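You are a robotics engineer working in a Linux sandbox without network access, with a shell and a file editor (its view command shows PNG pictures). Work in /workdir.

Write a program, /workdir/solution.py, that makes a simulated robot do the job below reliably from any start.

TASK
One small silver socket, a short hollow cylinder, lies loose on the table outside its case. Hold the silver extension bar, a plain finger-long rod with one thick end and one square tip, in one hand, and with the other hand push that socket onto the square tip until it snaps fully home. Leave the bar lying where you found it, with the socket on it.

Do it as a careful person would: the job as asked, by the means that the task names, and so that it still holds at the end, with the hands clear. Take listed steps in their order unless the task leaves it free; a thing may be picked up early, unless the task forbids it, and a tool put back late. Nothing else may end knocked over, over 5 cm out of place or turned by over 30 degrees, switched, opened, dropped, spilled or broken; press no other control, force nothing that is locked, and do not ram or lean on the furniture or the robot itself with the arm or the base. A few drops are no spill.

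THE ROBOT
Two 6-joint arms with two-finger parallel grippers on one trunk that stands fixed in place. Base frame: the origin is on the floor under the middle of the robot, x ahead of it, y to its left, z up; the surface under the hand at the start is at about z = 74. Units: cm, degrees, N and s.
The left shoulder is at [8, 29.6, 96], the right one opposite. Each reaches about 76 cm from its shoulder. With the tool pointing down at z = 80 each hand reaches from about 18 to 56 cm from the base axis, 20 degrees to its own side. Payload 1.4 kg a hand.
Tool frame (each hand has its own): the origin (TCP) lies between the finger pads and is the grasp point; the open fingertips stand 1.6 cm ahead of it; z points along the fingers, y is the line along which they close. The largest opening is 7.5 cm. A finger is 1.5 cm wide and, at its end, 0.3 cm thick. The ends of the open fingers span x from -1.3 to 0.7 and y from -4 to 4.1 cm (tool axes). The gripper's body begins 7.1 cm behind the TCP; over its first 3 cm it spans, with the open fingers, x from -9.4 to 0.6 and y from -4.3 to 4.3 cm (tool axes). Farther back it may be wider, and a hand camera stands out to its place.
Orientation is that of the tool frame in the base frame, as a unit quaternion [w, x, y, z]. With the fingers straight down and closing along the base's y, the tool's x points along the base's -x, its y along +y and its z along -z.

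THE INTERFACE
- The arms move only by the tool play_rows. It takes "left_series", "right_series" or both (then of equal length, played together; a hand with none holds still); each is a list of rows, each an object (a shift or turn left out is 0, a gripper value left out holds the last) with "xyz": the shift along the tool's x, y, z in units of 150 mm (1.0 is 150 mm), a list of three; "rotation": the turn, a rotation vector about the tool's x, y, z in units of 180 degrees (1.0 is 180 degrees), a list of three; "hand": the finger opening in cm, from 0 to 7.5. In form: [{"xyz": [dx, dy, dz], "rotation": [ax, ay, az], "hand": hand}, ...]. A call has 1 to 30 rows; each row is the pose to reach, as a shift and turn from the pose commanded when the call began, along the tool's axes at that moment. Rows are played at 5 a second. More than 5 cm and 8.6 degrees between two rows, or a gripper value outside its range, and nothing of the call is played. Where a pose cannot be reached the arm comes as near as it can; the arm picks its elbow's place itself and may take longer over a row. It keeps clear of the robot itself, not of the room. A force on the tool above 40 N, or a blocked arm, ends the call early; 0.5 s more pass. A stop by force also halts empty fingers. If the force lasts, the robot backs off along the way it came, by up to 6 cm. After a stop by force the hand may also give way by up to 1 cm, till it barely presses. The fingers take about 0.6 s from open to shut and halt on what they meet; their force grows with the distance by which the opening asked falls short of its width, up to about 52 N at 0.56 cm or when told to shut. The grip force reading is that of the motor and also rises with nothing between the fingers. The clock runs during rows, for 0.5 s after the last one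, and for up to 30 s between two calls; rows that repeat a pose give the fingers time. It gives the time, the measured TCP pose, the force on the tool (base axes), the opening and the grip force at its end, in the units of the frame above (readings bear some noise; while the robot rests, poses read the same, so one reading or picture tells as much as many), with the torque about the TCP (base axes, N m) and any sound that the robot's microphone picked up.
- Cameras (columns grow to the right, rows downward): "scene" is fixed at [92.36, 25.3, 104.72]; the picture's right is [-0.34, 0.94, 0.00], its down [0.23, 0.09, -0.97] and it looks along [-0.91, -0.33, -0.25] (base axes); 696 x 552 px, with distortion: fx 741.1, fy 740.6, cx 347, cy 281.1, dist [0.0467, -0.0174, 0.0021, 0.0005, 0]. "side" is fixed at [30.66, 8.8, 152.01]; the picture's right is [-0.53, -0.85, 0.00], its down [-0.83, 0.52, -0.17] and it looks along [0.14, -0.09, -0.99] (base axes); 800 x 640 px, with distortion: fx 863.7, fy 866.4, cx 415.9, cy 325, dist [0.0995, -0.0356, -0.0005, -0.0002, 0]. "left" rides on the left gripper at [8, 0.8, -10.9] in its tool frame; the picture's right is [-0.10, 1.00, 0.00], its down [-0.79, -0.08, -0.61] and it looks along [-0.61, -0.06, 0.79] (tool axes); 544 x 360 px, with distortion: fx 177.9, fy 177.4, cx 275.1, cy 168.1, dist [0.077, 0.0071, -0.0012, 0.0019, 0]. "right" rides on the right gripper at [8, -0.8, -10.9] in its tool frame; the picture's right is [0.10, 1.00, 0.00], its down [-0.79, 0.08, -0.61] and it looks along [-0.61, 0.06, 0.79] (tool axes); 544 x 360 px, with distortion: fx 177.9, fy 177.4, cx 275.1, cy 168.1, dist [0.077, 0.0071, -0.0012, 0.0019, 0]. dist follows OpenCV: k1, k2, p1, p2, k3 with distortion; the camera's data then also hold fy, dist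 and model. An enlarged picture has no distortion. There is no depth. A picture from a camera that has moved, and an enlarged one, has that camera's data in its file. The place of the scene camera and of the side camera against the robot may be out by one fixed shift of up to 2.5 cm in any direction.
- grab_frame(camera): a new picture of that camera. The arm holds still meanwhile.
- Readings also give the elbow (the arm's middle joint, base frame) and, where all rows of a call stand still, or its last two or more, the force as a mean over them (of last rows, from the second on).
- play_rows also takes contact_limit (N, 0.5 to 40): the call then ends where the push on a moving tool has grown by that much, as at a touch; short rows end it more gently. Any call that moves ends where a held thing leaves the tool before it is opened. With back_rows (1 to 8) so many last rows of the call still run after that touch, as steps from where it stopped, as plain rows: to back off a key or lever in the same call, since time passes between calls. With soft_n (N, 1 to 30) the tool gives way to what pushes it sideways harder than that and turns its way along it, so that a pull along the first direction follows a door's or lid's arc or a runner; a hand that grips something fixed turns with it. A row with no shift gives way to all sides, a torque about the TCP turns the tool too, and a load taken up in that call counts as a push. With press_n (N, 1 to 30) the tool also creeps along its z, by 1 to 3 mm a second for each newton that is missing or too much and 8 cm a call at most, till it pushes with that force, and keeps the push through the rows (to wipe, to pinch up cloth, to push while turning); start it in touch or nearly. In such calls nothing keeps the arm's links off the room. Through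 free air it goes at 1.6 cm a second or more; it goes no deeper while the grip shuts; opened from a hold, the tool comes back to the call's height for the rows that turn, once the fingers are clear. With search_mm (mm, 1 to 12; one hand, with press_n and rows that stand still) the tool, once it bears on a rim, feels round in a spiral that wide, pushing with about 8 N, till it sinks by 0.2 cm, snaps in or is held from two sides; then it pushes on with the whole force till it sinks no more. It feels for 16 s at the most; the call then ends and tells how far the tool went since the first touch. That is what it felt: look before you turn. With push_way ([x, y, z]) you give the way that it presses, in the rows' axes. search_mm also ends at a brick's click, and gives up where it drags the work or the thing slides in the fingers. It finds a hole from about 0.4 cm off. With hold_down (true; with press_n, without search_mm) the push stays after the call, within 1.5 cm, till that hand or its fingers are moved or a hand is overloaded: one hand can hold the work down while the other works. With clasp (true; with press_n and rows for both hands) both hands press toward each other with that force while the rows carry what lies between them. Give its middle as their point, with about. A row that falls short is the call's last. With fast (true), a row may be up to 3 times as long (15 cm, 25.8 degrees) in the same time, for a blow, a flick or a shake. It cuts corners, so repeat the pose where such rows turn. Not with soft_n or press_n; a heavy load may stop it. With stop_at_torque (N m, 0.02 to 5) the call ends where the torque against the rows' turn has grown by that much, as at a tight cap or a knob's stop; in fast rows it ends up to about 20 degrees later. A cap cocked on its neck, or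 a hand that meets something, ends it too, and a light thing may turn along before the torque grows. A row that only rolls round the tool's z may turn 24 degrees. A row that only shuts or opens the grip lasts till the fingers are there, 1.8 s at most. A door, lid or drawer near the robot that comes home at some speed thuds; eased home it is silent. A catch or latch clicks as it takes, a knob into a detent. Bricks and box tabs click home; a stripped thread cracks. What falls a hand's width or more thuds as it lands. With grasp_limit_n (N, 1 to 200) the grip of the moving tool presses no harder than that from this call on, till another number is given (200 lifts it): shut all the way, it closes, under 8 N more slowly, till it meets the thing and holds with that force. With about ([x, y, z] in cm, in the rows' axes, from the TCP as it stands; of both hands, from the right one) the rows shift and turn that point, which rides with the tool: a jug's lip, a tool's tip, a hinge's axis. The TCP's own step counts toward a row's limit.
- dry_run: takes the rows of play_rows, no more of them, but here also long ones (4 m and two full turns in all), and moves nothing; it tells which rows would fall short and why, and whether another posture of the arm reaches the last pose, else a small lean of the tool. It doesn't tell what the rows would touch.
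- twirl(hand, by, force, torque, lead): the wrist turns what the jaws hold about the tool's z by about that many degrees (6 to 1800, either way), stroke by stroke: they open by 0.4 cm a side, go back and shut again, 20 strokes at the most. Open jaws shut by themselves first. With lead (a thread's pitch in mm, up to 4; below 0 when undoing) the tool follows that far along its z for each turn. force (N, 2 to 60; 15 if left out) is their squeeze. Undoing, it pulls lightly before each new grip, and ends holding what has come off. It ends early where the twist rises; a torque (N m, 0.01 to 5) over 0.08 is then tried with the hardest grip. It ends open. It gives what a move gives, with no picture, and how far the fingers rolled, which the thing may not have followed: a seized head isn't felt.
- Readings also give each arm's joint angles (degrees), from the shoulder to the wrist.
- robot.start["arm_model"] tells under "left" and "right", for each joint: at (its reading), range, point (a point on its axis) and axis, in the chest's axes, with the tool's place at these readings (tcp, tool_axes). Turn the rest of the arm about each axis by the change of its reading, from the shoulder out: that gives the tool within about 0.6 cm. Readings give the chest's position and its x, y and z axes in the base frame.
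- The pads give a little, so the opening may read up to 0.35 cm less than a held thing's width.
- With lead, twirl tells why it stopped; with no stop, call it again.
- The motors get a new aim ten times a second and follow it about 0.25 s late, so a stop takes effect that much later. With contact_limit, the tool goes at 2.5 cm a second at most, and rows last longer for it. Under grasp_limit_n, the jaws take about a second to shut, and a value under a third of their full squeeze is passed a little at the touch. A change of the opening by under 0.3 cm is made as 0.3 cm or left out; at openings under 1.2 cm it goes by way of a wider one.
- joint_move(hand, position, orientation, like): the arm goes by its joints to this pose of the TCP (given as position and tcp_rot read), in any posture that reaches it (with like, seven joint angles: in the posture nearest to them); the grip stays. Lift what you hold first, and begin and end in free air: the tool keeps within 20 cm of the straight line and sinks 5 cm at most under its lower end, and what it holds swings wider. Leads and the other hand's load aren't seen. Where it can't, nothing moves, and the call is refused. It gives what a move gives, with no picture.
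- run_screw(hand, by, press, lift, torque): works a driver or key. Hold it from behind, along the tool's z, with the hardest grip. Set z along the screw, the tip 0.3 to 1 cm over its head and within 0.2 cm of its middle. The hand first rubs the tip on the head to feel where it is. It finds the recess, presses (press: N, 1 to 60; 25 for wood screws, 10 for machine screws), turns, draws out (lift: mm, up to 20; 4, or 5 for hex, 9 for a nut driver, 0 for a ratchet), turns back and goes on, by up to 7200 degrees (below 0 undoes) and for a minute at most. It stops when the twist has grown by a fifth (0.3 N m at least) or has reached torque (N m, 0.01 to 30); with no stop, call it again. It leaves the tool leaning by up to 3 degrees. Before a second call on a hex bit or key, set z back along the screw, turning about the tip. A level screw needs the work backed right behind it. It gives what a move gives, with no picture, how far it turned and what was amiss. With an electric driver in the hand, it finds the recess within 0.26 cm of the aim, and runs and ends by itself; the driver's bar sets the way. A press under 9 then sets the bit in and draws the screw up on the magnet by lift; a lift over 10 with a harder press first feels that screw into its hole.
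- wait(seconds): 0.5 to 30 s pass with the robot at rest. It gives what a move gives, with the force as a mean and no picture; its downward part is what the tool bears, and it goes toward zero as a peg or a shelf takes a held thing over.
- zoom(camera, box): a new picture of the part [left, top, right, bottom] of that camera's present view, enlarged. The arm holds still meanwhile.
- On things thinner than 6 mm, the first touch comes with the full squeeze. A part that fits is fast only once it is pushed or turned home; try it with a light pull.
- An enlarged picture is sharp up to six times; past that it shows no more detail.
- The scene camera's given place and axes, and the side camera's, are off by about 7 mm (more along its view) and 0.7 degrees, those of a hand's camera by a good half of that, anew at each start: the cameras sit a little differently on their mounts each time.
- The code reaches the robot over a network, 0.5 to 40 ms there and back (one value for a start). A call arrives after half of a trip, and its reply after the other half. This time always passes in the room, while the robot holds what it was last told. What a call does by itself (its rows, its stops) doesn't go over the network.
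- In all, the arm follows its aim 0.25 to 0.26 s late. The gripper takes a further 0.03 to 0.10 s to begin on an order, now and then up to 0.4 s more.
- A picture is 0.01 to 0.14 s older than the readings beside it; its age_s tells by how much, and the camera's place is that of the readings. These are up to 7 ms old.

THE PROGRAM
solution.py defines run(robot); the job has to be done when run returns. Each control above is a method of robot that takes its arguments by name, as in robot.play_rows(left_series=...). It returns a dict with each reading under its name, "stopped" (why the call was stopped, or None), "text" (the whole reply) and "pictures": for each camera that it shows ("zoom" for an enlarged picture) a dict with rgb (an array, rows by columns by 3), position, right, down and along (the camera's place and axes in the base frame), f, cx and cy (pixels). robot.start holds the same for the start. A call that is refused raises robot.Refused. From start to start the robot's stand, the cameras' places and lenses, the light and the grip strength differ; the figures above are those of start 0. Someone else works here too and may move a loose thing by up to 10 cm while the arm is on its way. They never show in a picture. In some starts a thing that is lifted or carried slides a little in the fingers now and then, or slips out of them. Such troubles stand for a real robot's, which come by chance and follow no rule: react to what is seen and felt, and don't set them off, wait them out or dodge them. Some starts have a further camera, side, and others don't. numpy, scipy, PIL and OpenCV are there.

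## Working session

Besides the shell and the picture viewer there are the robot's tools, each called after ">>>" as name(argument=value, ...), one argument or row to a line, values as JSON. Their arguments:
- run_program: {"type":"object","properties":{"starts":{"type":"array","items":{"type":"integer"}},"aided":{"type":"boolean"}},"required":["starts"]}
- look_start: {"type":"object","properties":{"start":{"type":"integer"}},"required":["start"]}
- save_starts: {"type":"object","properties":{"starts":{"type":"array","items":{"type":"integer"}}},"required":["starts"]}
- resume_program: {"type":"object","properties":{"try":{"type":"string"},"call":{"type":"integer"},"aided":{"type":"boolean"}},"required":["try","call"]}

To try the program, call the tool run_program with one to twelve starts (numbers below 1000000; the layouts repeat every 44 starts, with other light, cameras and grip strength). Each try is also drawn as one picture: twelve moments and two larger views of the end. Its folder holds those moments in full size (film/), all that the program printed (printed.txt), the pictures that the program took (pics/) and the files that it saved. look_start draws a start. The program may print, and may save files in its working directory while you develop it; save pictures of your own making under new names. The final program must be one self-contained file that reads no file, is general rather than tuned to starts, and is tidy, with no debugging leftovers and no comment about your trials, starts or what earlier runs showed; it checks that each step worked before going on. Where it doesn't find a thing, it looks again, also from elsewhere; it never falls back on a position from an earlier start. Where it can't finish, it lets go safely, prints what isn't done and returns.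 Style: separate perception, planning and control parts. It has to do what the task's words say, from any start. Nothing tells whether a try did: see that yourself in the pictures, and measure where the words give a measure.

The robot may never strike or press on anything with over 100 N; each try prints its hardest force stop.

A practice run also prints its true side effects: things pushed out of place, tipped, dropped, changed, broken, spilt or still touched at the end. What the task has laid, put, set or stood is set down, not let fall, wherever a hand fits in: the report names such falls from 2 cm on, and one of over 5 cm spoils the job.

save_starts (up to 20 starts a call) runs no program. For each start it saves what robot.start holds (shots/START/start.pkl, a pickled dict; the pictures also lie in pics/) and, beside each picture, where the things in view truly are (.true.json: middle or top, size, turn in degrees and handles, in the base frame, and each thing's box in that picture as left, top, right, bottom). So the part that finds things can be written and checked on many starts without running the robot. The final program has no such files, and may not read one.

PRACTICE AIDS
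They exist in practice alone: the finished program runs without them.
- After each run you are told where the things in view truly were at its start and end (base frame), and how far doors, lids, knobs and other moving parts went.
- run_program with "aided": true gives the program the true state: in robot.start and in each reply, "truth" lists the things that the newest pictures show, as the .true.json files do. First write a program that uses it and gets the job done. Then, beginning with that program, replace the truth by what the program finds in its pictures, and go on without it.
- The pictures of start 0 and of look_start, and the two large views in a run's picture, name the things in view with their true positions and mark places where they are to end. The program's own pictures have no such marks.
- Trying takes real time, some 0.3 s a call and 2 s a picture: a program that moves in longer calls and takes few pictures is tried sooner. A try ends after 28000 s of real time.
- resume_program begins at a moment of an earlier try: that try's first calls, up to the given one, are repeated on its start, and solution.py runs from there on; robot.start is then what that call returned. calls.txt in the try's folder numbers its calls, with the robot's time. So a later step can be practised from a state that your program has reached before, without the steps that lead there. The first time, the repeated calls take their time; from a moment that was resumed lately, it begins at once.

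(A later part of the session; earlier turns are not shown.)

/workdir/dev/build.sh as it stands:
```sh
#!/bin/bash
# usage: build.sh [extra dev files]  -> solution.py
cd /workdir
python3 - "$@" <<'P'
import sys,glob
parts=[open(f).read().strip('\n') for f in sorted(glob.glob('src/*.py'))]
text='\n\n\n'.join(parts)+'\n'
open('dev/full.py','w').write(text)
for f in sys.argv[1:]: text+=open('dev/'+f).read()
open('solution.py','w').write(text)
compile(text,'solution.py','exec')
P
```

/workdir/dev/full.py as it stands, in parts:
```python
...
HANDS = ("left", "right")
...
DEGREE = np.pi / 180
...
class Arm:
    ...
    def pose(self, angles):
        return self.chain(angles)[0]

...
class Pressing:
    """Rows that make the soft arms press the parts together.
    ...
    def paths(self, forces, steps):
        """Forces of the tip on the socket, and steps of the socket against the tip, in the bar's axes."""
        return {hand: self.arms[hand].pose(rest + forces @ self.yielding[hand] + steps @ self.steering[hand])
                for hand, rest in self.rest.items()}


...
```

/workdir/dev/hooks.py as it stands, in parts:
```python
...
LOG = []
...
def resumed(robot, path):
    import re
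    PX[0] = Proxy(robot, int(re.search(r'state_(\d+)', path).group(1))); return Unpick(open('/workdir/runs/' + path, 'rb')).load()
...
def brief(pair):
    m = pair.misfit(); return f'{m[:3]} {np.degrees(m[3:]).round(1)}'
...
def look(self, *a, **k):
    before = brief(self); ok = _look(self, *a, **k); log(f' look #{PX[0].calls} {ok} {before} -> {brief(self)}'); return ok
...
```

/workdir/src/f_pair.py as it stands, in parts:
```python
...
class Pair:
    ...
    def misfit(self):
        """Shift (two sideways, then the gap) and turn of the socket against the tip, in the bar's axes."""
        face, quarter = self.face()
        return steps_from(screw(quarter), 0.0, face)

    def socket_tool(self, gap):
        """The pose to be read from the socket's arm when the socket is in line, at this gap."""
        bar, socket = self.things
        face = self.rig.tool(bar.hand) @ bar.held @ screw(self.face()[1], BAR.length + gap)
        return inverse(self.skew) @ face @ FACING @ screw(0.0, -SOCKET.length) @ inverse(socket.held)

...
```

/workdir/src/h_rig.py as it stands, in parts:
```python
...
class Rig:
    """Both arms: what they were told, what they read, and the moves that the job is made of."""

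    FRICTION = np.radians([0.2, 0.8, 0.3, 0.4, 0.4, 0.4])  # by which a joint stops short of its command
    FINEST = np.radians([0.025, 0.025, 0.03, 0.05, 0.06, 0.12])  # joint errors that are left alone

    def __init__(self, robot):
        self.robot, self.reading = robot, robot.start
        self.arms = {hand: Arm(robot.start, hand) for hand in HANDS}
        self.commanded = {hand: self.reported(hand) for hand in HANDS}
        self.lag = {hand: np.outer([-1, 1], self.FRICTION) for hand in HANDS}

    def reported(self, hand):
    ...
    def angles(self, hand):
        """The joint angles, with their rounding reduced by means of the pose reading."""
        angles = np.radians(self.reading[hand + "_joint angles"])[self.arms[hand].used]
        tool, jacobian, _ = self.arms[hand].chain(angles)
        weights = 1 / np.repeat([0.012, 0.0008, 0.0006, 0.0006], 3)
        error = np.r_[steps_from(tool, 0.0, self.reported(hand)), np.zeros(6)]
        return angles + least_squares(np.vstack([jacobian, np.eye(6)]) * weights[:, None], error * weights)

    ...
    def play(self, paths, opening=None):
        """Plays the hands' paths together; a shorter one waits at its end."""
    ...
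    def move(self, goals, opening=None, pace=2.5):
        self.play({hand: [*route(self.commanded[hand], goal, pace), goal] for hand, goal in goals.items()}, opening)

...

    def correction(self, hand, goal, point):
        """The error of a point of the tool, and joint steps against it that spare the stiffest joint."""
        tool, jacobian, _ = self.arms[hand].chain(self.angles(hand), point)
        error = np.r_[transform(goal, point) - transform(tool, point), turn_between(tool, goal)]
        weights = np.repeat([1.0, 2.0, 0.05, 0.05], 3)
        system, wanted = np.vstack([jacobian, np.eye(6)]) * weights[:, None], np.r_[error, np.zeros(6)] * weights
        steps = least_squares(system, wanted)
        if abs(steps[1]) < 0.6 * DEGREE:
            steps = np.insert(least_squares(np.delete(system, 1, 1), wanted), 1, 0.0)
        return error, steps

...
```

>>> resume_program(
  try="020_start2",
  call=94,
)

```text
start 2: the program ran to its end; ended at 135 s after 23 calls; force stops 0; side effects: extension bar was pushed out of place; extension bar is still touched; socket is still touched; picture: runs/021_start2/film.png
truly, at the start (base frame, cm): extension bar middle [53.0, -3.8, 74.7], turned 0.0 degrees; 10 mm socket middle [49.7, -10.0, 74.8], turned -90.0 degrees; 2.1 mm hex key middle [59.8, -24.6, 74.4], turned -170.0 degrees; 3 mm hex key middle [61.7, -20.9, 75.7], turned -74.0 degrees; 2.5 mm hex key middle [61.7, -21.5, 75.7], turned -74.0 degrees; 2.2 mm hex key middle [61.6, -22.0, 75.7], turned -74.0 degrees; 2 mm hex key middle [61.7, -22.2, 75.7], turned -74.0 degrees; 1.5 mm hex key middle [61.8, -22.6, 75.7], turned -74.0 degrees; 1.3 mm hex key middle [61.8, -22.9, 75.7], turned -74.0 degrees; 4 mm hex key middle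 [60.8, -24.0, 74.2], turned 8.0 degrees; hex key holder middle [63.0, -20.3, 74.9], turned -74.0 degrees; 4.5 mm hex key middle [62.7, -21.6, 75.2], turned -74.0 degrees; 5 mm hex key middle [62.8, -20.9, 75.2], turned -74.0 degrees; 6 mm hex key middle [62.8, -20.0, 75.2], turned -74.0 degrees; 3.5 mm hex key middle [62.8, -22.8, 75.2], turned -74.0 degrees; wall switch middle [53.7, -42.1, 75.6], turned -98.0 degrees
truly, at the end (base frame, cm): extension bar middle [36.6, 7.5, 77.5], turned 18.0 degrees; 10 mm socket middle [38.0, 2.7, 77.6], turned 18.0 degrees; multimeter dial middle [63.6, 26.0, 77.9], turned to -60.0 degrees (shut -60.0, open 60.0); 3 mm hex key middle [61.7, -20.9, 75.7], turned -74.0 degrees; 6 mm hex key middle [62.8, -20.0, 75.2], turned -74.0 degrees; 2.5 mm hex key middle [61.7, -21.5, 75.7], turned -74.0 degrees; multimeter middle [65.0, 26.0, 75.7], turned -90.0 degrees; 2.2 mm hex key middle [61.6, -22.0, 75.7], turned -74.0 degrees; 5 mm hex key middle [62.8, -20.9, 75.2], turned -74.0 degrees; hex key holder middle [63.0, -20.3, 74.9], turned -74.0 degrees; 2 mm hex key middle [61.7, -22.2, 75.7], turned -74.0 degrees; 2.1 mm hex key middle [59.8, -24.6, 74.4], turned -170.0 degrees; 4.5 mm hex key middle [62.7, -21.6, 75.2], turned -74.0 degrees; 1.5 mm hex key middle [61.8, -22.6, 75.7], turned -74.0 degrees; 1.3 mm hex key middle [61.8, -22.9, 75.7], turned -74.0 degrees; 3.5 mm hex key middle [62.8, -22.8, 75.2], turned -74.0 degrees
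truly, parts that move: multimeter dial turns from -60 (shut) to 60 (open) degrees: -60 at the start, -60 to -60 on the way, -60 at the end; socket case lid turns from 0 (shut) to 165 (open) degrees: -0 at the start, -0 to -0 on the way, -0 at the end
lag [[[0.0, -0.8, -0.42, -0.96, -0.2, -0.24], [0.11, 1.39, 0.9, -0.16, 0.67, 0.32]], [[-0.12, -0.8, -0.34, -0.32, -0.34, -0.25], [0.3, 0.72, 0.41, 0.37, 0.45, 0.26]]]
tilt [-0.19  0.19  0.92] [-5.8  6.3 -1.2]
again [-0.09  0.2   0.89] [-5.8  6.5 -1.3]
touch [0.12 0.16 0.53] [-5.8  6.8 -1.1]
load [0.22 0.29 0.05] [-5.3  7.  -1.1]
load [ 0.16  0.3  -0.12] [-5.3  7.  -1.2]
lat0.4 [ 0.14  0.31 -0.12] [-5.3  7.  -1.1]
lat0.8 [ 0.12  0.31 -0.13] [-5.4  7.  -1.2]
lat1.2 [ 0.07  0.28 -0.13] [-5.3  7.  -1.2]
lat1.6 [-0.09  0.25 -0.12] [-5.4  7.  -1.4]
 look #105 False [-0.09  0.25 -0.12] [-5.4  7.  -1.4] -> [ 0.    0.23 -0.07] [-5.2  6.9 -0.8]
t7 [ 0.01  0.24 -0.09] [-4.9  6.1 -0.9]
t5 [-0.1   0.32 -0.01] [-3.6  4.4 -1.2]
t3 [-0.06  0.27 -0.06] [-2.4  3.4 -1.3]
t1.5 [-0.04  0.25 -0.11] [-1.3  2.  -0.8]
t0 [-0.07  0.3  -0.07] [-0.6  1.  -1. ]
t-1.5 [-0.06  0.31 -0.08] [ 0.4 -0.1 -1. ]
dith [ 0.05  0.3  -0.15] [ 0.7 -0.  -0.6]
dith [ 0.1   0.29 -0.15] [ 0.8  0.1 -0.7]
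F6 [ 0.11  0.26 -0.28] [ 1.1  0.2 -0.7]
F2 [ 0.07  0.33 -0.04] [ 0.4  0.1 -0.7]
 look #117 True [ 0.07  0.33 -0.04] [ 0.4  0.1 -0.7] -> [0.07 0.24 0.04] [0.5 0.3 0.2]
```

```bash
cd /workdir && python3 - <<'E'
s=open('src/h_rig.py').read()
s=s.replace('''    def correction(self''','''    def gauge_friction(self, hands):
        """Comes back to the present pose from either side, to learn where each joint then stops."""
        rest = {hand: self.angles(hand) for hand in hands}
        for way, sign in enumerate((1, -1)):
            swing = sign * np.outer([0.5, 1.0, 1.0, 0.7, 0.4, 0.2, 0.0, 0.0], self.SWING)
            self.play({hand: self.arms[hand].pose(rest[hand] + swing) for hand in hands})
            for hand in hands:
                self.lag[hand][way] = rest[hand] - self.angles(hand)

    def correction(self''')
s=s.replace('''    FINEST =''','''    SWING = np.radians([1.0, 2.5, 1.6, 1.8, 1.6, 1.6])  # enough to set each joint moving both ways
    FINEST =''')
open('src/h_rig.py','w').write(s)
E
cat > dev/x1.py <<'E'
def run(robot):
    job, pair = resumed(robot, '020_start2/state_94_engage.pkl'); rig = job.rig; pair.covariance = (pair.covariance + pair.covariance.T) / 2
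    rig.move({'right': pair.socket_tool(4.)})
    for k in range(2):
        rig.gauge_friction(HANDS); print('lag', [np.degrees(rig.lag[h]).round(2).tolist() for h in HANDS])
    pr = Pressing(rig, pair); aim = -pair.misfit(); u = np.array([1, 1, 0]) / np.sqrt(2); w = np.array([-1, 1, 0]) / np.sqrt(2)
    cur = np.zeros(9)
    def go(name, F, lat, shift, tilt, n, dith=0., gap=0.):
        nonlocal cur
        new = np.r_[lat * u + [0, 0, F], aim + np.r_[shift * u + [0, 0, gap], tilt * DEGREE * w]]
        P = cur + np.outer(np.arange(1, n + 1) / n, new - cur); cur = new; a = np.arange(n) * np.pi / 3; P[:-1, :2] += dith * np.c_[np.cos(a), np.sin(a)][:-1]
        rig.play(pr.paths(P[:, :3], P[:, 3:])); print(name, brief(pair))
    go('near', 0, 0, .3, 9, 6, gap=1.2)
    pair.look(); print(LOG[-1])
    pr = Pressing(rig, pair); aim = -pair.misfit(); cur = np.zeros(9)
    go('tilt', 0, 0, .3, 9, 3, gap=.5)
    go('touch', 0, 0, .3, 9, 3); go('load', 1, 0, .3, 9, 3); go('load', 2, 0, .3, 9, 3)
    for lat in (.6, 1.2, 1.8, 2.4, 3.): go(f'lat{lat}', 2, lat, 0, 9, 3)
    pair.look(); print(LOG[-1])
    for t in (6, 4, 2, 0): go(f't{t}', 3, 2.5, 0, t, 3)
    go('dith', 3, .8, 0, 0, 12, .5); go('dith', 4, 0, 0, 0, 12, .5); go('F6', 6, 0, 0, 0, 3); go('F2', 2, 0, 0, 0, 3)
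    pair.look(); print(LOG[-1])
E
dev/build.sh hooks.py x1.py; grep -A7 'fit #10[45]' runs/021_start2/log.txt | head -7
```

```text
  fit #104 bar 0.56 roll 0 d [-0.    0.    0.01] [ 0.1 -0.1 -0.3]
  fit #104 bar 0.60 roll 0 d [-0.01  0.    0.02] [ 0.1  0.2 -0.3]
  fit #105 socket 0.57 roll 0 d [ 0.    0.   -0.02] [-0.2 -0.1 -0.2]
  fit #105 socket 0.58 roll 0 d [-0.01  0.    0.04] [-1.  -2.7 -0.9]
  fit #105 bar 0.24 roll 0 d [ 0.04 -0.   -0.  ] [-0.1  0.1 -0.2]
  fit #104 socket 0.43 roll 0 d [0.07 0.07 0.03] [0.2 0.1 0.2]
 look #105 False [-0.09  0.25 -0.12] [-5.4  7.  -1.4] -> [ 0.    0.23 -0.07] [-5.2  6.9 -0.8]
```

>>> resume_program(
  try="020_start2",
  call=94,
)

```text
start 2: the program ran to its end; ended at 144 s after 29 calls; force stops 0; side effects: extension bar was pushed out of place; extension bar is still touched; socket is still touched; picture: runs/022_start2/film.png
truly, at the start (base frame, cm): extension bar middle [53.0, -3.8, 74.7], turned 0.0 degrees; 10 mm socket middle [49.7, -10.0, 74.8], turned -90.0 degrees; 2.1 mm hex key middle [59.8, -24.6, 74.4], turned -170.0 degrees; 3 mm hex key middle [61.7, -20.9, 75.7], turned -74.0 degrees; 2.5 mm hex key middle [61.7, -21.5, 75.7], turned -74.0 degrees; 2.2 mm hex key middle [61.6, -22.0, 75.7], turned -74.0 degrees; 2 mm hex key middle [61.7, -22.2, 75.7], turned -74.0 degrees; 1.5 mm hex key middle [61.8, -22.6, 75.7], turned -74.0 degrees; 1.3 mm hex key middle [61.8, -22.9, 75.7], turned -74.0 degrees; 4 mm hex key middle [60.8, -24.0, 74.2], turned 8.0 degrees; hex key holder middle [63.0, -20.3, 74.9], turned -74.0 degrees; 4.5 mm hex key middle [62.7, -21.6, 75.2], turned -74.0 degrees; 5 mm hex key middle [62.8, -20.9, 75.2], turned -74.0 degrees; 6 mm hex key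 middle [62.8, -20.0, 75.2], turned -74.0 degrees; 3.5 mm hex key middle [62.8, -22.8, 75.2], turned -74.0 degrees; wall switch middle [53.7, -42.1, 75.6], turned -98.0 degrees
truly, at the end (base frame, cm): extension bar middle [39.0, 4.2, 79.6], turned 11.0 degrees; 10 mm socket middle [37.7, 2.8, 78.8], turned 20.0 degrees; multimeter dial middle [63.6, 26.0, 77.9], turned to -60.0 degrees (shut -60.0, open 60.0); 3 mm hex key middle [61.7, -20.9, 75.7], turned -74.0 degrees; multimeter middle [65.0, 26.0, 75.7], turned -90.0 degrees; 6 mm hex key middle [62.8, -20.0, 75.2], turned -74.0 degrees; 2.5 mm hex key middle [61.7, -21.5, 75.7], turned -74.0 degrees; 2.2 mm hex key middle [61.6, -22.0, 75.7], turned -74.0 degrees; 5 mm hex key middle [62.8, -20.9, 75.2], turned -74.0 degrees; hex key holder middle [63.0, -20.3, 74.9], turned -74.0 degrees; 2 mm hex key middle [61.7, -22.2, 75.7], turned -74.0 degrees; 2.1 mm hex key middle [59.8, -24.6, 74.4], turned -170.0 degrees; 1.5 mm hex key middle [61.8, -22.6, 75.7], turned -74.0 degrees; 4.5 mm hex key middle [62.7, -21.6, 75.2], turned -74.0 degrees; 1.3 mm hex key middle [61.8, -22.9, 75.7], turned -74.0 degrees; 3.5 mm hex key middle [62.8, -22.8, 75.2], turned -74.0 degrees
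truly, parts that move: multimeter dial turns from -60 (shut) to 60 (open) degrees: -60 at the start, -60 to -60 on the way, -60 at the end
lag [[[-0.11, -1.41, -0.06, -0.35, -0.76, 0.0], [0.3, 0.41, 0.2, 0.1, 0.04, 0.72]], [[-0.14, -0.89, -0.26, -0.09, -0.51, -0.43], [0.24, 0.53, -0.08, 0.19, 0.41, 0.15]]]
lag [[[-0.16, -1.15, -0.22, -0.28, -0.76, -0.0], [0.11, 0.47, 0.05, 0.09, -0.21, 0.23]], [[-0.1, -0.82, -0.61, -0.2, -0.3, -0.38], [0.12, 0.51, -0.1, 0.2, 0.25, 0.1]]]
near [-0.26 -0.12  1.28] [-5.   5.9 -1. ]
 look #102 True [-0.26 -0.12  1.28] [-5.   5.9 -1. ] -> [-0.46 -0.01  1.18] [-5.2  5.9 -0.3]
tilt [ 0.13 -0.11  0.51] [-5.4  6.  -0.1]
touch [ 0.01 -0.11  0.26] [-5.4  6.3 -0.1]
load [-0.04 -0.09  0.08] [-6.   6.1 -0.2]
load [ 0.   -0.08  0.02] [-5.9  6.2 -0. ]
lat0.6 [-0.08 -0.12  0.02] [-5.8  6.2 -0.1]
lat1.2 [-0.1  -0.12 -0.01] [-5.9  6.1 -0.1]
lat1.8 [-0.29 -0.17 -0.  ] [-5.8  6.2 -0.5]
lat2.4 [-0.63 -0.33  0.01] [-5.8  6.2 -0.9]
lat3.0 [-1.51 -0.64 -0.03] [-5.5  6.2 -1.7]
 look #113 False [-1.51 -0.64 -0.03] [-5.5  6.2 -1.7] -> [-1.49 -0.62 -0.02] [-5.4  6.3 -1.7]
t6 [-2.75 -0.12 -3.4 ] [ 3.4  3.1 -3.4]
t4 [-2.48 -0.17 -3.44] [ 4.6  2.  -3.3]
t2 [-2.36 -0.17 -3.57] [ 6.   0.9 -3.3]
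t0 [-2.39 -0.15 -3.59] [ 7.5 -0.1 -2.9]
dith [-2.1  -0.12 -3.67] [ 8.4 -0.8 -3.1]
dith [-1.92  0.17 -3.78] [ 8.5 -1.  -2.9]
F6 [-1.85  0.7  -4.72] [11.1 -1.3 -3.1]
F2 [-1.91  0.51 -3.48] [ 8.1 -0.9 -3.3]
 look #123 False [-1.91  0.51 -3.48] [ 8.1 -0.9 -3.3] -> [-1.91  0.63 -3.55] [ 8.3 -0.4 -2. ]
```

```bash
cd /workdir; ls; ls src dev runs; wc -l src/*; cat src/a_geometry.py src/b_shapes.py
```

```text
dev
mont.py
pics
runs
shots
solution.py
src
start0
summ.py
dev:
a1.py
a10.py
a11.py
a12.py
a13.py
a14.py
a2.py
a3.pkl
a3.py
a4.py
a5.py
a6.py
a7.py
a8.pkl
a8.py
a9.py
base.py
batch.py
build.sh
collect.py
ctl.py
e1.py
e10.py
e11.py
e12.py
e2.py
e3.py
e4.py
e5.py
e6.py
e7.py
e8.py
e9.py
fit.py
fit2.py
full.py
hooks.py
kin.py
lib.py
m.py
mk.sh
pair.py
plot.py
res.py
t1.py
t2.py
t3.py
t4.py
t5.py
t6.py
x1.py

runs:
004_start0
005_start0
005_start1
006_start0
007_start0
008_start0
009_start0
010_start0
011_start0
012_start0
013_start0
014_start0
015_start0
016_start0
017_start0
018_start2
019_start10
019_start3
019_start4
019_start5
019_start6
019_start7
019_start8
019_start9
020_start2
021_start2
022_start2

src:
a_geometry.py
b_shapes.py
c_fit.py
d_camera.py
e_search.py
f_pair.py
g_plan.py
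h_rig.py
i_job.py
  118 src/a_geometry.py
  125 src/b_shapes.py
  141 src/c_fit.py
   54 src/d_camera.py
   58 src/e_search.py
  136 src/f_pair.py
  174 src/g_plan.py
  101 src/h_rig.py
  178 src/i_job.py
 1085 total
"""Push a loose socket onto the square tip of an extension bar, with two arms.

One hand takes the bar by its thick end, the other the socket by its hex end, so that each hand
camera looks along its own part at the other one.  The cameras line the parts up just above the
table, the arms press them together, and the bar is laid back where it was found.

Units are cm, radians and N.  Poses are 4x4 matrices.  A part's frame has its origin in the
part's rear face and its z along the axis, toward the end that mates.
"""
from collections import namedtuple

import cv2
import numpy as np
from scipy.linalg import block_diag
from scipy.spatial.transform import Rotation

HANDS = ("left", "right")
OTHER = {"left": "right", "right": "left"}
SIDE = {"left": 1.0, "right": -1.0}
TABLE_Z = 74.0
DEGREE = np.pi / 180
RANDOM = np.random.default_rng(0)


class Setback(Exception):
    """A step did not work; the job goes on from whatever state things are in."""


# ======================================================================================
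# Geometry
# ======================================================================================

def unit(vector):
    vector = np.asarray(vector, float)
    return vector / np.linalg.norm(vector, axis=-1, keepdims=True)


def least_squares(matrix, wanted):
    return np.linalg.lstsq(matrix, wanted, rcond=None)[0]


def rotation(vector):
    return Rotation.from_rotvec(vector).as_matrix()


def nearest_rotation(axes):
    """The rotation whose columns are nearest to these three axes."""
    left, _, right = np.linalg.svd(np.transpose(axes))
    return left @ right


def turn_between(start, end):
    """Rotation vector, in the outer frame, that takes one orientation to another."""
    return Rotation.from_matrix(end[..., :3, :3] @ np.swapaxes(start[..., :3, :3], -1, -2)).as_rotvec()


def frame(axes=np.eye(3), origin=(0.0, 0.0, 0.0)):
    pose = np.zeros(np.broadcast_shapes(np.shape(axes)[:-2], np.shape(origin)[:-1]) + (4, 4))
    pose[..., :3, :3], pose[..., :3, 3], pose[..., 3, 3] = axes, origin, 1.0
    return pose


def inverse(pose):
    return frame(pose[:3, :3].T, -pose[:3, :3].T @ pose[:3, 3])


def transform(pose, points):
    return np.asarray(points, float) @ pose[:3, :3].T + pose[:3, 3]


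def shifted(pose, shift):
    return frame(pose[..., :3, :3], pose[..., :3, 3] + shift)


def raised(pose, height):
    return shifted(pose, [0.0, 0.0, height])


def screw(angle=0.0, distance=0.0):
    """A turn about z and a shift along it."""
    return frame(rotation(np.multiply.outer(angle, [0.0, 0.0, 1.0])), [0.0, 0.0, distance])


def on_axis(pose, distance):
    return pose[..., :3, 3] + distance * pose[..., :3, 2]


def heading_of(pose):
    return np.arctan2(pose[1, 2], pose[0, 2])


def level_frame(origin, heading):
    """A frame with its z level along the heading and its x straight down."""
    return frame(screw(heading)[..., :3, :3] @ [[0, 0, 1], [0, 1, 0], [-1, 0, 0]], origin)


def nudged(pose, pivot, steps):
    """Poses shifted and turned by steps (n x 6) about the point `pivot` of their own z axis."""
    axes = rotation(steps[..., 3:]) @ pose[..., :3, :3]
    return frame(axes, on_axis(pose, pivot) + steps[..., :3] - pivot * axes[..., 2])


def steps_from(reference, pivot, poses):
    """The reverse of nudged."""
    return np.concatenate([on_axis(poses, pivot) - on_axis(reference, pivot), turn_between(reference, poses)], -1)


def spread(pose, across, along, tilt, roll, depth=0.0):
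    """Covariance of a part's pose (tilt and roll in degrees; depth along the line from the origin)."""
    axial, ray = np.outer(pose[:3, 2], pose[:3, 2]), unit(pose[:3, 3])
    radial = np.eye(3) - axial
    return block_diag(across ** 2 * radial + along ** 2 * axial + depth ** 2 * np.outer(ray, ray),
                      (tilt ** 2 * radial + roll ** 2 * axial) * DEGREE ** 2)


FACING = frame(np.diag([1.0, -1.0, -1.0]))


# ======================================================================================
# Perception: the shapes that are looked for
# ======================================================================================

Edges = namedtuple("Edges", "points tangents weights")


def circle_edge(radius, z, weight, count=32):
    angle = np.arange(count) * 2 * np.pi / count
    cos, sin = np.cos(angle), np.sin(angle)
    return Edges(np.c_[radius * cos, radius * sin, np.full(count, z)], np.c_[-sin, cos, 0 * cos],
                 np.full(count, weight))


def line_edge(start, end, weight, count):
    start, end = np.array(start, float), np.array(end, float)
    share = (np.arange(count)[:, None] + 0.5) / count
    return Edges(start + share * (end - start), np.tile(unit(end - start), (count, 1)), np.full(count, weight))


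def corners(half_width, z, sides):
    angle = (np.arange(sides) + 0.5) * 2 * np.pi / sides
    radius = np.broadcast_to(half_width, 2) / np.cos(np.pi / sides)
    return np.c_[radius[0] * np.cos(angle), radius[1] * np.sin(angle), np.full(sides, z)]


def polygon_edges(half_width, z, sides, weight):
    points = corners(half_width, z, sides)
    return [line_edge(points[i - 1], points[i], weight, 24 // sides) for i in range(sides)]


def joined(edges):
    return Edges(*(np.concatenate(column) for column in zip(*edges)))


class Part:
    """A turned part: its profile (z, radius), its sharp edges and perhaps a square tip."""

    RAY_STEPS = np.r_[0.06, 0.1, np.arange(0.2, 3, 0.12), np.arange(3, 20, 0.3)][:, None]

    def __init__(self, name, profile, edges, period, tip=None):
        self.name, self.profile, self.tip = name, np.array(profile, float), tip
        self.period = period  # roll after which the rear end looks the same
        self.radius = self.profile[0, 1]
        self.length = tip[2] if tip else self.profile[-1, 0]
        if tip:
            half, start, end = tip
            edges = edges + polygon_edges(half, end, 4, 1.3) + polygon_edges(half, start, 4, 0.6)
            edges += [line_edge(a, b, 1.0, 5) for a, b in zip(corners(half, start, 4), corners(half, end, 4))]
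        self.sharp = joined(edges)

    def rolls(self, period=None):
        """Rolls to try where the roll is not known."""
        return np.arange(0, (period or self.period) - 1e-6, 15 * DEGREE)

    def contains(self, points, margin=-0.025):
        z, radius = points[..., 2], np.hypot(points[..., 0], points[..., 1])
        inside = (z > -margin) & (z < self.profile[-1, 0] + margin) & (radius < np.interp(z, *self.profile.T) + margin)
        if self.tip:
            half, start, end = self.tip
            inside |= (z > start) & (z < end + margin) & (np.abs(points[..., :2]).max(-1) < half + margin)
        return inside

    def silhouette(self, eye):
        bearing, distance = np.arctan2(eye[1], eye[0]), np.hypot(eye[0], eye[1])
        for (z0, r0), (z1, r1) in zip(self.profile[:-1], self.profile[1:]):
            grazing = (r0 + (r1 - r0) / (z1 - z0) * (eye[2] - z0)) / distance
            if abs(grazing) < 1 and z1 - z0 > 0.12:
                for angle in bearing + np.arccos(grazing) * np.array([1, -1]):
                    cos, sin = np.cos(angle), np.sin(angle)
                    yield line_edge([r0 * cos, r0 * sin, z0], [r1 * cos, r1 * sin, z1], 0.6,
                                    max(1, int((z1 - z0) / 0.2)))

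    def edges(self, eye, hides=None):
        """The edges that show from the eye; `hides` tells which points lie inside other things."""
        points, tangents, weights = joined([self.sharp, *self.silhouette(eye)])
        rays = unit(eye - points)
        way = points[:, None] + rays[:, None] * self.RAY_STEPS
        free = ~(self.contains(way) | (hides(way) if hides else False)).any(1)
        points, tangents, weights, rays = points[free], tangents[free], weights[free], rays[free]
        apart = np.linalg.norm(rays[:, None] - rays, axis=2) * np.linalg.norm(eye)
        runs = unit(np.cross(tangents, rays) + 1e-9)
        crowding = (np.exp(-(apart / 0.11) ** 2) * (runs @ runs.T) ** 8).sum(1)
        return Edges(points, tangents, 1.3 * weights / np.maximum(crowding, 1.0))

    def streaks(self, eye):
        """Lines along the side that faces the eye: reflections on polished metal run that way."""
        z, angle = np.meshgrid(np.linspace(0.3, self.profile[-1, 0] - 0.3, 8), np.linspace(-0.6, 0.6, 5))
        z, angle = z.ravel(), angle.ravel() + np.arctan2(eye[1], eye[0])
        radius = np.interp(z, *self.profile.T)
        return Edges(np.c_[radius * np.cos(angle), radius * np.sin(angle), z], np.tile([0, 0, 1.0], (40, 1)), np.ones(40))


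class Fingers:
    """The two fingers in the tool frame."""

    def __init__(self, opening):
        self.half = opening / 2

    def contains(self, points, margin=0.04):
        x, y, back = points[..., 0], np.abs(points[..., 1]) - self.half, 1.6 - points[..., 2]
        thickness = 0.3 + 0.195 * back + 0.25 * np.maximum(back - 2.8, 0)
        return ((back > -margin) & (x < 0.57 + margin) & (x > -0.52 - 0.91 * back - margin)
                & (y > -margin) & (y < thickness + margin))

    def edges(self, eye, hides=None):
        lines = [([0.57, 0.36, 1.3], [0.57, 0.83, -1.1], 14), ([-0.7, 0, 1.4], [-2.25, 0, -0.3], 12),
                 ([0.3, 0, 1.6], [-0.45, 0, 1.6], 4), ([0.52, 0.08, 1.55], [0.52, 0.22, 1.55], 3)]
        outward = np.array([0, self.half, 0])
        return joined([line_edge((start + outward) * [1, side, 1], (end + outward) * [1, side, 1], 1.0, count)
                       for start, end, count in lines for side in (1, -1)])


BAR_PROFILE = [(0, 0.83), (1.77, 0.83), (2.15, 0.605), (6.38, 0.605), (6.47, 0.485)]
BAR_EDGES = [circle_edge(0.81, 0, 1.0), circle_edge(0.83, 1.29, 0.7), *polygon_edges((0.475, 0.52), 0, 4, 1.3)]
BAR = Part("bar", BAR_PROFILE, BAR_EDGES, np.pi, tip=(0.47, 6.47, 7.5))
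SOCKET = Part("socket", [(0, 0.805), (1.33, 0.805), (1.43, 0.815), (2.5, 0.815)],
              [circle_edge(0.775, 0, 1.0), circle_edge(0.76, 1.38, 0.7), circle_edge(0.79, 2.5, 1.0),
               *polygon_edges(0.54, 0, 6, 1.3), *polygon_edges((0.468, 0.515), 2.5, 4, 1.3)], np.pi / 3)
SEATED_GAP = -1.0  # from the end of the tip to the socket's face, when the socket is home
FITTED_BAR = Part("bar with its socket", BAR_PROFILE + [(6.5, 0.815), (9.0, 0.805)],
                  BAR_EDGES + [circle_edge(0.79, 6.5, 1.0), circle_edge(0.8, 7.62, 0.7), circle_edge(0.775, 9.0, 1.0)],
                  np.pi)
```

```bash
cd /workdir; cat src/c_fit.py src/d_camera.py
```

```text
# ======================================================================================
# Perception: fitting a shape to the edges in a picture
# ======================================================================================

Fit = namedtuple("Fit", "pose score information")


class Picture:
    """An undistorted picture, as a field of edge directions that does not depend on the light."""

    def __init__(self, data):
        self.rgb, self.focal, self.centre = data["rgb"], data["f"], np.array([data["cx"], data["cy"]])
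        image = 16 * np.sqrt(cv2.GaussianBlur(self.rgb.astype(np.float32), (0, 0), 1.0) + 10)
        dx, dy = cv2.Sobel(image, -1, 1, 0, scale=1 / 8), cv2.Sobel(image, -1, 0, 1, scale=1 / 8)
        cos, sin = (dx * dx - dy * dy).mean(2), (2 * dx * dy).mean(2)
        energy = np.hypot(cos, sin) + 1e-9
        cos, sin, slope = cos / energy, sin / energy, np.sqrt(energy)
        noise = max(0.8, 3 * np.percentile(slope, 30))
        weight = slope / (noise + 0.6 * slope + 0.9 * cv2.GaussianBlur(slope, (0, 0), 3))
        field = weight[..., None] * np.dstack([cos, sin, cos * cos - sin * sin, 2 * cos * sin])
        self.fields = {0: field.astype(np.float32)}

    def field(self, blur):
        if blur not in self.fields:
            self.fields[blur] = cv2.GaussianBlur(self.fields[0], (0, 0), blur) * np.float32(np.hypot(1, blur / 2))
        return self.fields[blur]

    def pixels(self, points):
        return points[..., :2] / points[..., 2:] * self.focal + self.centre

    def project(self, edges, poses):
        """Edge points in the camera frame, their pixels and their normals in the picture."""
        axes = np.swapaxes(poses[:, :3, :3], 1, 2)
        points, tangents = edges.points @ axes + poses[:, None, :3, 3], edges.tangents @ axes
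        run = unit(tangents[..., :2] - points[..., :2] / points[..., 2:] * tangents[..., 2:] + 1e-12)
        return points, self.pixels(points), run[..., ::-1] * [-1, 1]

    def strength(self, pixels, normals, blur):
        """How clearly an edge with this normal runs through each pixel."""
        cos, sin = normals[..., 0] ** 2 - normals[..., 1] ** 2, 2 * normals[..., 0] * normals[..., 1]
        places = pixels.reshape(-1, *pixels.shape[-2:]).astype(np.float32)
        found = cv2.remap(self.field(blur), places, None, cv2.INTER_LINEAR).reshape(pixels.shape[:-1] + (4,))
        return (0.6 * (found[..., 0] * cos + found[..., 1] * sin)
                + 0.4 * (found[..., 2] * (cos * cos - sin * sin) + found[..., 3] * 2 * cos * sin))

    def scores(self, edges, poses, blur=0):
        _, pixels, normals = self.project(edges, poses)
        return self.strength(pixels, normals, blur) @ edges.weights / max(edges.weights.sum(), 25.0)


class Search:
    """Finds a shape near an expected pose (camera frame), within a covariance about the pivot."""

    CHAINS = 24

    def __init__(self, picture, shape, expected, covariance, pivot=0.0, hides=None):
        self.picture, self.shape, self.expected, self.pivot = picture, shape, expected, pivot
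        self.covariance, self.prior = covariance, np.linalg.inv(covariance + 1e-10 * np.eye(6))
        self.hides = hides  # for points in the camera frame

    def edges(self, pose):
        hides = self.hides and (lambda points: self.hides(transform(pose, points), pose))
        return self.shape.edges(inverse(pose)[:3, 3], hides)

    def merit(self, edges, poses, blur):
        steps = steps_from(self.expected, self.pivot, poses)
        return self.picture.scores(edges, poses, blur) - 0.004 * ((steps @ self.prior) * steps).sum(1)

    def best(self, edges, poses, blur, count):
        return poses[np.argsort(-self.merit(edges, poses, blur))[:count]]

    def climb(self, edges, poses, widths):
        """Gauss-Newton steps that pull each edge point onto the picture's edge within a width."""
        offsets = np.linspace(-2, 2, 9)[:, None]
        for width in widths:
            points, pixels, normals = self.picture.project(edges, poses)
            across = pixels[:, None] + width * offsets[..., None] * normals[:, None]
            pull = self.picture.strength(across, normals[:, None], 0 if width < 2.5 else 1.5 if width < 5 else 4)
            pull = np.maximum(pull, 0) ** 3 * np.exp(-offsets ** 2 / 2)
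            total = pull.sum(1) + 1e-9
            miss = width * (pull * offsets).sum(1) / total
            depth = points[..., 2:]
            slope = np.concatenate([normals, -(normals * points[..., :2]).sum(-1, keepdims=True) / depth], -1)
            slope *= self.picture.focal / depth
            jacobian = np.concatenate([slope, np.cross(points - on_axis(poses, self.pivot)[:, None], slope)], -1)
            trust = edges.weights * total / (total + 0.15) / (2 * width) ** 2
            weighted = np.swapaxes(jacobian * trust[..., None], 1, 2)
            information = weighted @ jacobian
            away = steps_from(self.expected, self.pivot, poses)
            steps = np.linalg.solve(information + self.prior, 1.5 * weighted @ miss[..., None] - self.prior @ away[..., None])
            poses = nudged(poses, self.pivot, steps[..., 0])
        return poses, information

    def scan(self):
        """Rough poses: a grid across the line of sight, then random depths and tilts."""
        edges, place = self.edges(self.expected), on_axis(self.expected, self.pivot)
        if len(edges.points) < 8 or place[2] < 3.0:
            return []
        ray = unit(place)
        sideways = unit(np.cross([0, 1, 0], ray))
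        plane = np.array([sideways, np.cross(ray, sideways)])
        pitch = 4 * place[2] / self.picture.focal
        reach = 2.5 * np.sqrt(np.diag(plane @ self.covariance[:3, :3] @ plane.T))
        nx, ny = np.minimum(reach / pitch, 40).astype(int) + 1
        grid = np.mgrid[-nx:nx + 1, -ny:ny + 1].reshape(2, -1).T * pitch @ plane
        poses = self.best(edges, shifted(self.expected, grid), 4, 12)
        steps = RANDOM.multivariate_normal(np.zeros(6), self.covariance, 600)
        jitter = RANDOM.normal(0, min(pitch / 2, reach.min() / 2.5), (600, 2)) @ plane
        steps[:, :3] = np.outer(steps[:, :3] @ ray, ray) + jitter
        steps[:12] = 0
        poses = self.best(edges, nudged(poses[np.arange(600) % len(poses)], self.pivot, steps), 4, self.CHAINS)
        return self.best(edges, self.climb(edges, poses, (6, 6, 4, 4, 3, 3, 2, 2))[0], 1.5, 2)

    def polish(self, pose):
        edges = self.edges(pose)
        if len(edges.points) < 8:
            return Fit(pose, 0.0, np.zeros((6, 6)))
        scatter = np.linalg.inv(self.climb(edges, pose[None], (2,))[1][0] / 40 + self.prior)
        steps = RANDOM.multivariate_normal(np.zeros(6), (scatter + scatter.T) / 2, self.CHAINS)
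        steps[0] = 0
        poses, information = self.climb(edges, nudged(pose, self.pivot, steps), (2.4, 2.4, 2, 2, 1.5, 1.5, 1.2, 1.2, 1.2))
        merits = self.merit(edges, poses, 0)
        best = merits.argmax()
        return Fit(poses[best], float(merits[best]), information[best])


def fit_shape(picture, shape, expected, covariance, pivot=0.0, hides=None, rolls=(0.0,)):
    """The best fit over the given rolls, and the roll that it started from."""
    rough = []
    for roll in rolls:
        search = Search(picture, shape, expected @ screw(roll), covariance, pivot, hides)
        rough += [(search.merit(search.edges(pose), pose[None], 1.5)[0], roll, search, pose) for pose in search.scan()]
    fits = [(search.polish(pose), roll) for _, roll, search, pose in sorted(rough, key=lambda r: -r[0])[:4]]
    return max(fits, key=lambda f: f[0].score, default=(Fit(expected, 0.0, np.zeros((6, 6))), 0.0))




def streakiness(picture, part, poses):
    """A bonus for each of some nearby poses, as far as the picture's streaks run along the part."""
    return 0.4 * picture.scores(part.streaks(inverse(poses[len(poses) // 2])[:3, 3]), poses)
# ======================================================================================
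# Perception: the hand cameras
# ======================================================================================

SEEN = 0.33  # score from which a fit counts as the thing itself


class Camera:
    """A hand's camera.  Poses that go in and out are in that hand's tool frame."""

    SHARPEST = 6.0

    def __init__(self, robot, hand, tool):
        data = robot.start["pictures"][hand]
        self.robot, self.hand, self.calibrated = robot, hand, False
        axes = nearest_rotation([data["right"], data["down"], data["along"]])
        self.mount = inverse(tool) @ frame(axes, data["position"])
        self.size = np.array(data["rgb"].shape[1::-1], float)
        self.matrix = np.array([[data["f"], 0, data["cx"]], [0, data.get("fy", data["f"]), data["cy"]], [0, 0, 1]])
        self.distortion = np.array(data.get("dist", np.zeros(5)), float)

    def framing(self, points, margin):
        """The middle and the magnification of a picture that shows these points."""
        points = transform(inverse(self.mount), points)
        pixels = cv2.projectPoints(points, np.zeros(3), np.zeros(3), self.matrix, self.distortion)[0][:, 0]
        border = margin * self.matrix[0, 0] / np.maximum(points[:, 2:], 1.0)
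        low, high = (pixels - border).min(0), (pixels + border).max(0)
        return (low + high) / 2, np.clip((self.size / (high - low)).min(), 1.0, self.SHARPEST)

    def zoom(self, middle, magnification):
        half = self.size / 2 / magnification
        middle = np.clip(middle, half, self.size - half)
        reply = self.robot.zoom(camera=self.hand, box=np.r_[middle - half, middle + half].tolist())
        return Picture(reply["pictures"]["zoom"])

    def look_at(self, part, pose, margin):
        return self.zoom(*self.framing(transform(pose, [[0, 0, 0], [0, 0, part.length]]), margin))

    def calibrate(self, opening):
        """Corrects the camera's place on the hand from where it sees the open fingers."""
        picture = self.zoom(*self.framing([[0, opening / 2, 1.6], [0, -opening / 2, 1.6], [0, 0, -1.5]], 1.3))
        expected = inverse(self.mount)
        fit, _ = fit_shape(picture, Fingers(opening), expected, spread(expected, 0.45, 0.45, 0.1, 0.1))
        if fit.score > SEEN:
            self.mount, self.calibrated = inverse(fit.pose), True

    def locate(self, picture, part, poses, opening, doubt, rolls=(0.0,)):
        """The best fit of a part near one of some poses; doubt gives the arguments of spread."""
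        fingers = Fingers(opening)
        fits = [fit_shape(picture, part, expected, spread(expected, *doubt), part.length / 2,
                          lambda points, _: fingers.contains(transform(self.mount, points)), rolls)[0]
                for expected in inverse(self.mount) @ poses]
        fit = max(fits, key=lambda fit: fit.score + streakiness(picture, part, fit.pose[None])[0])
        return fit._replace(pose=self.mount @ fit.pose)
```

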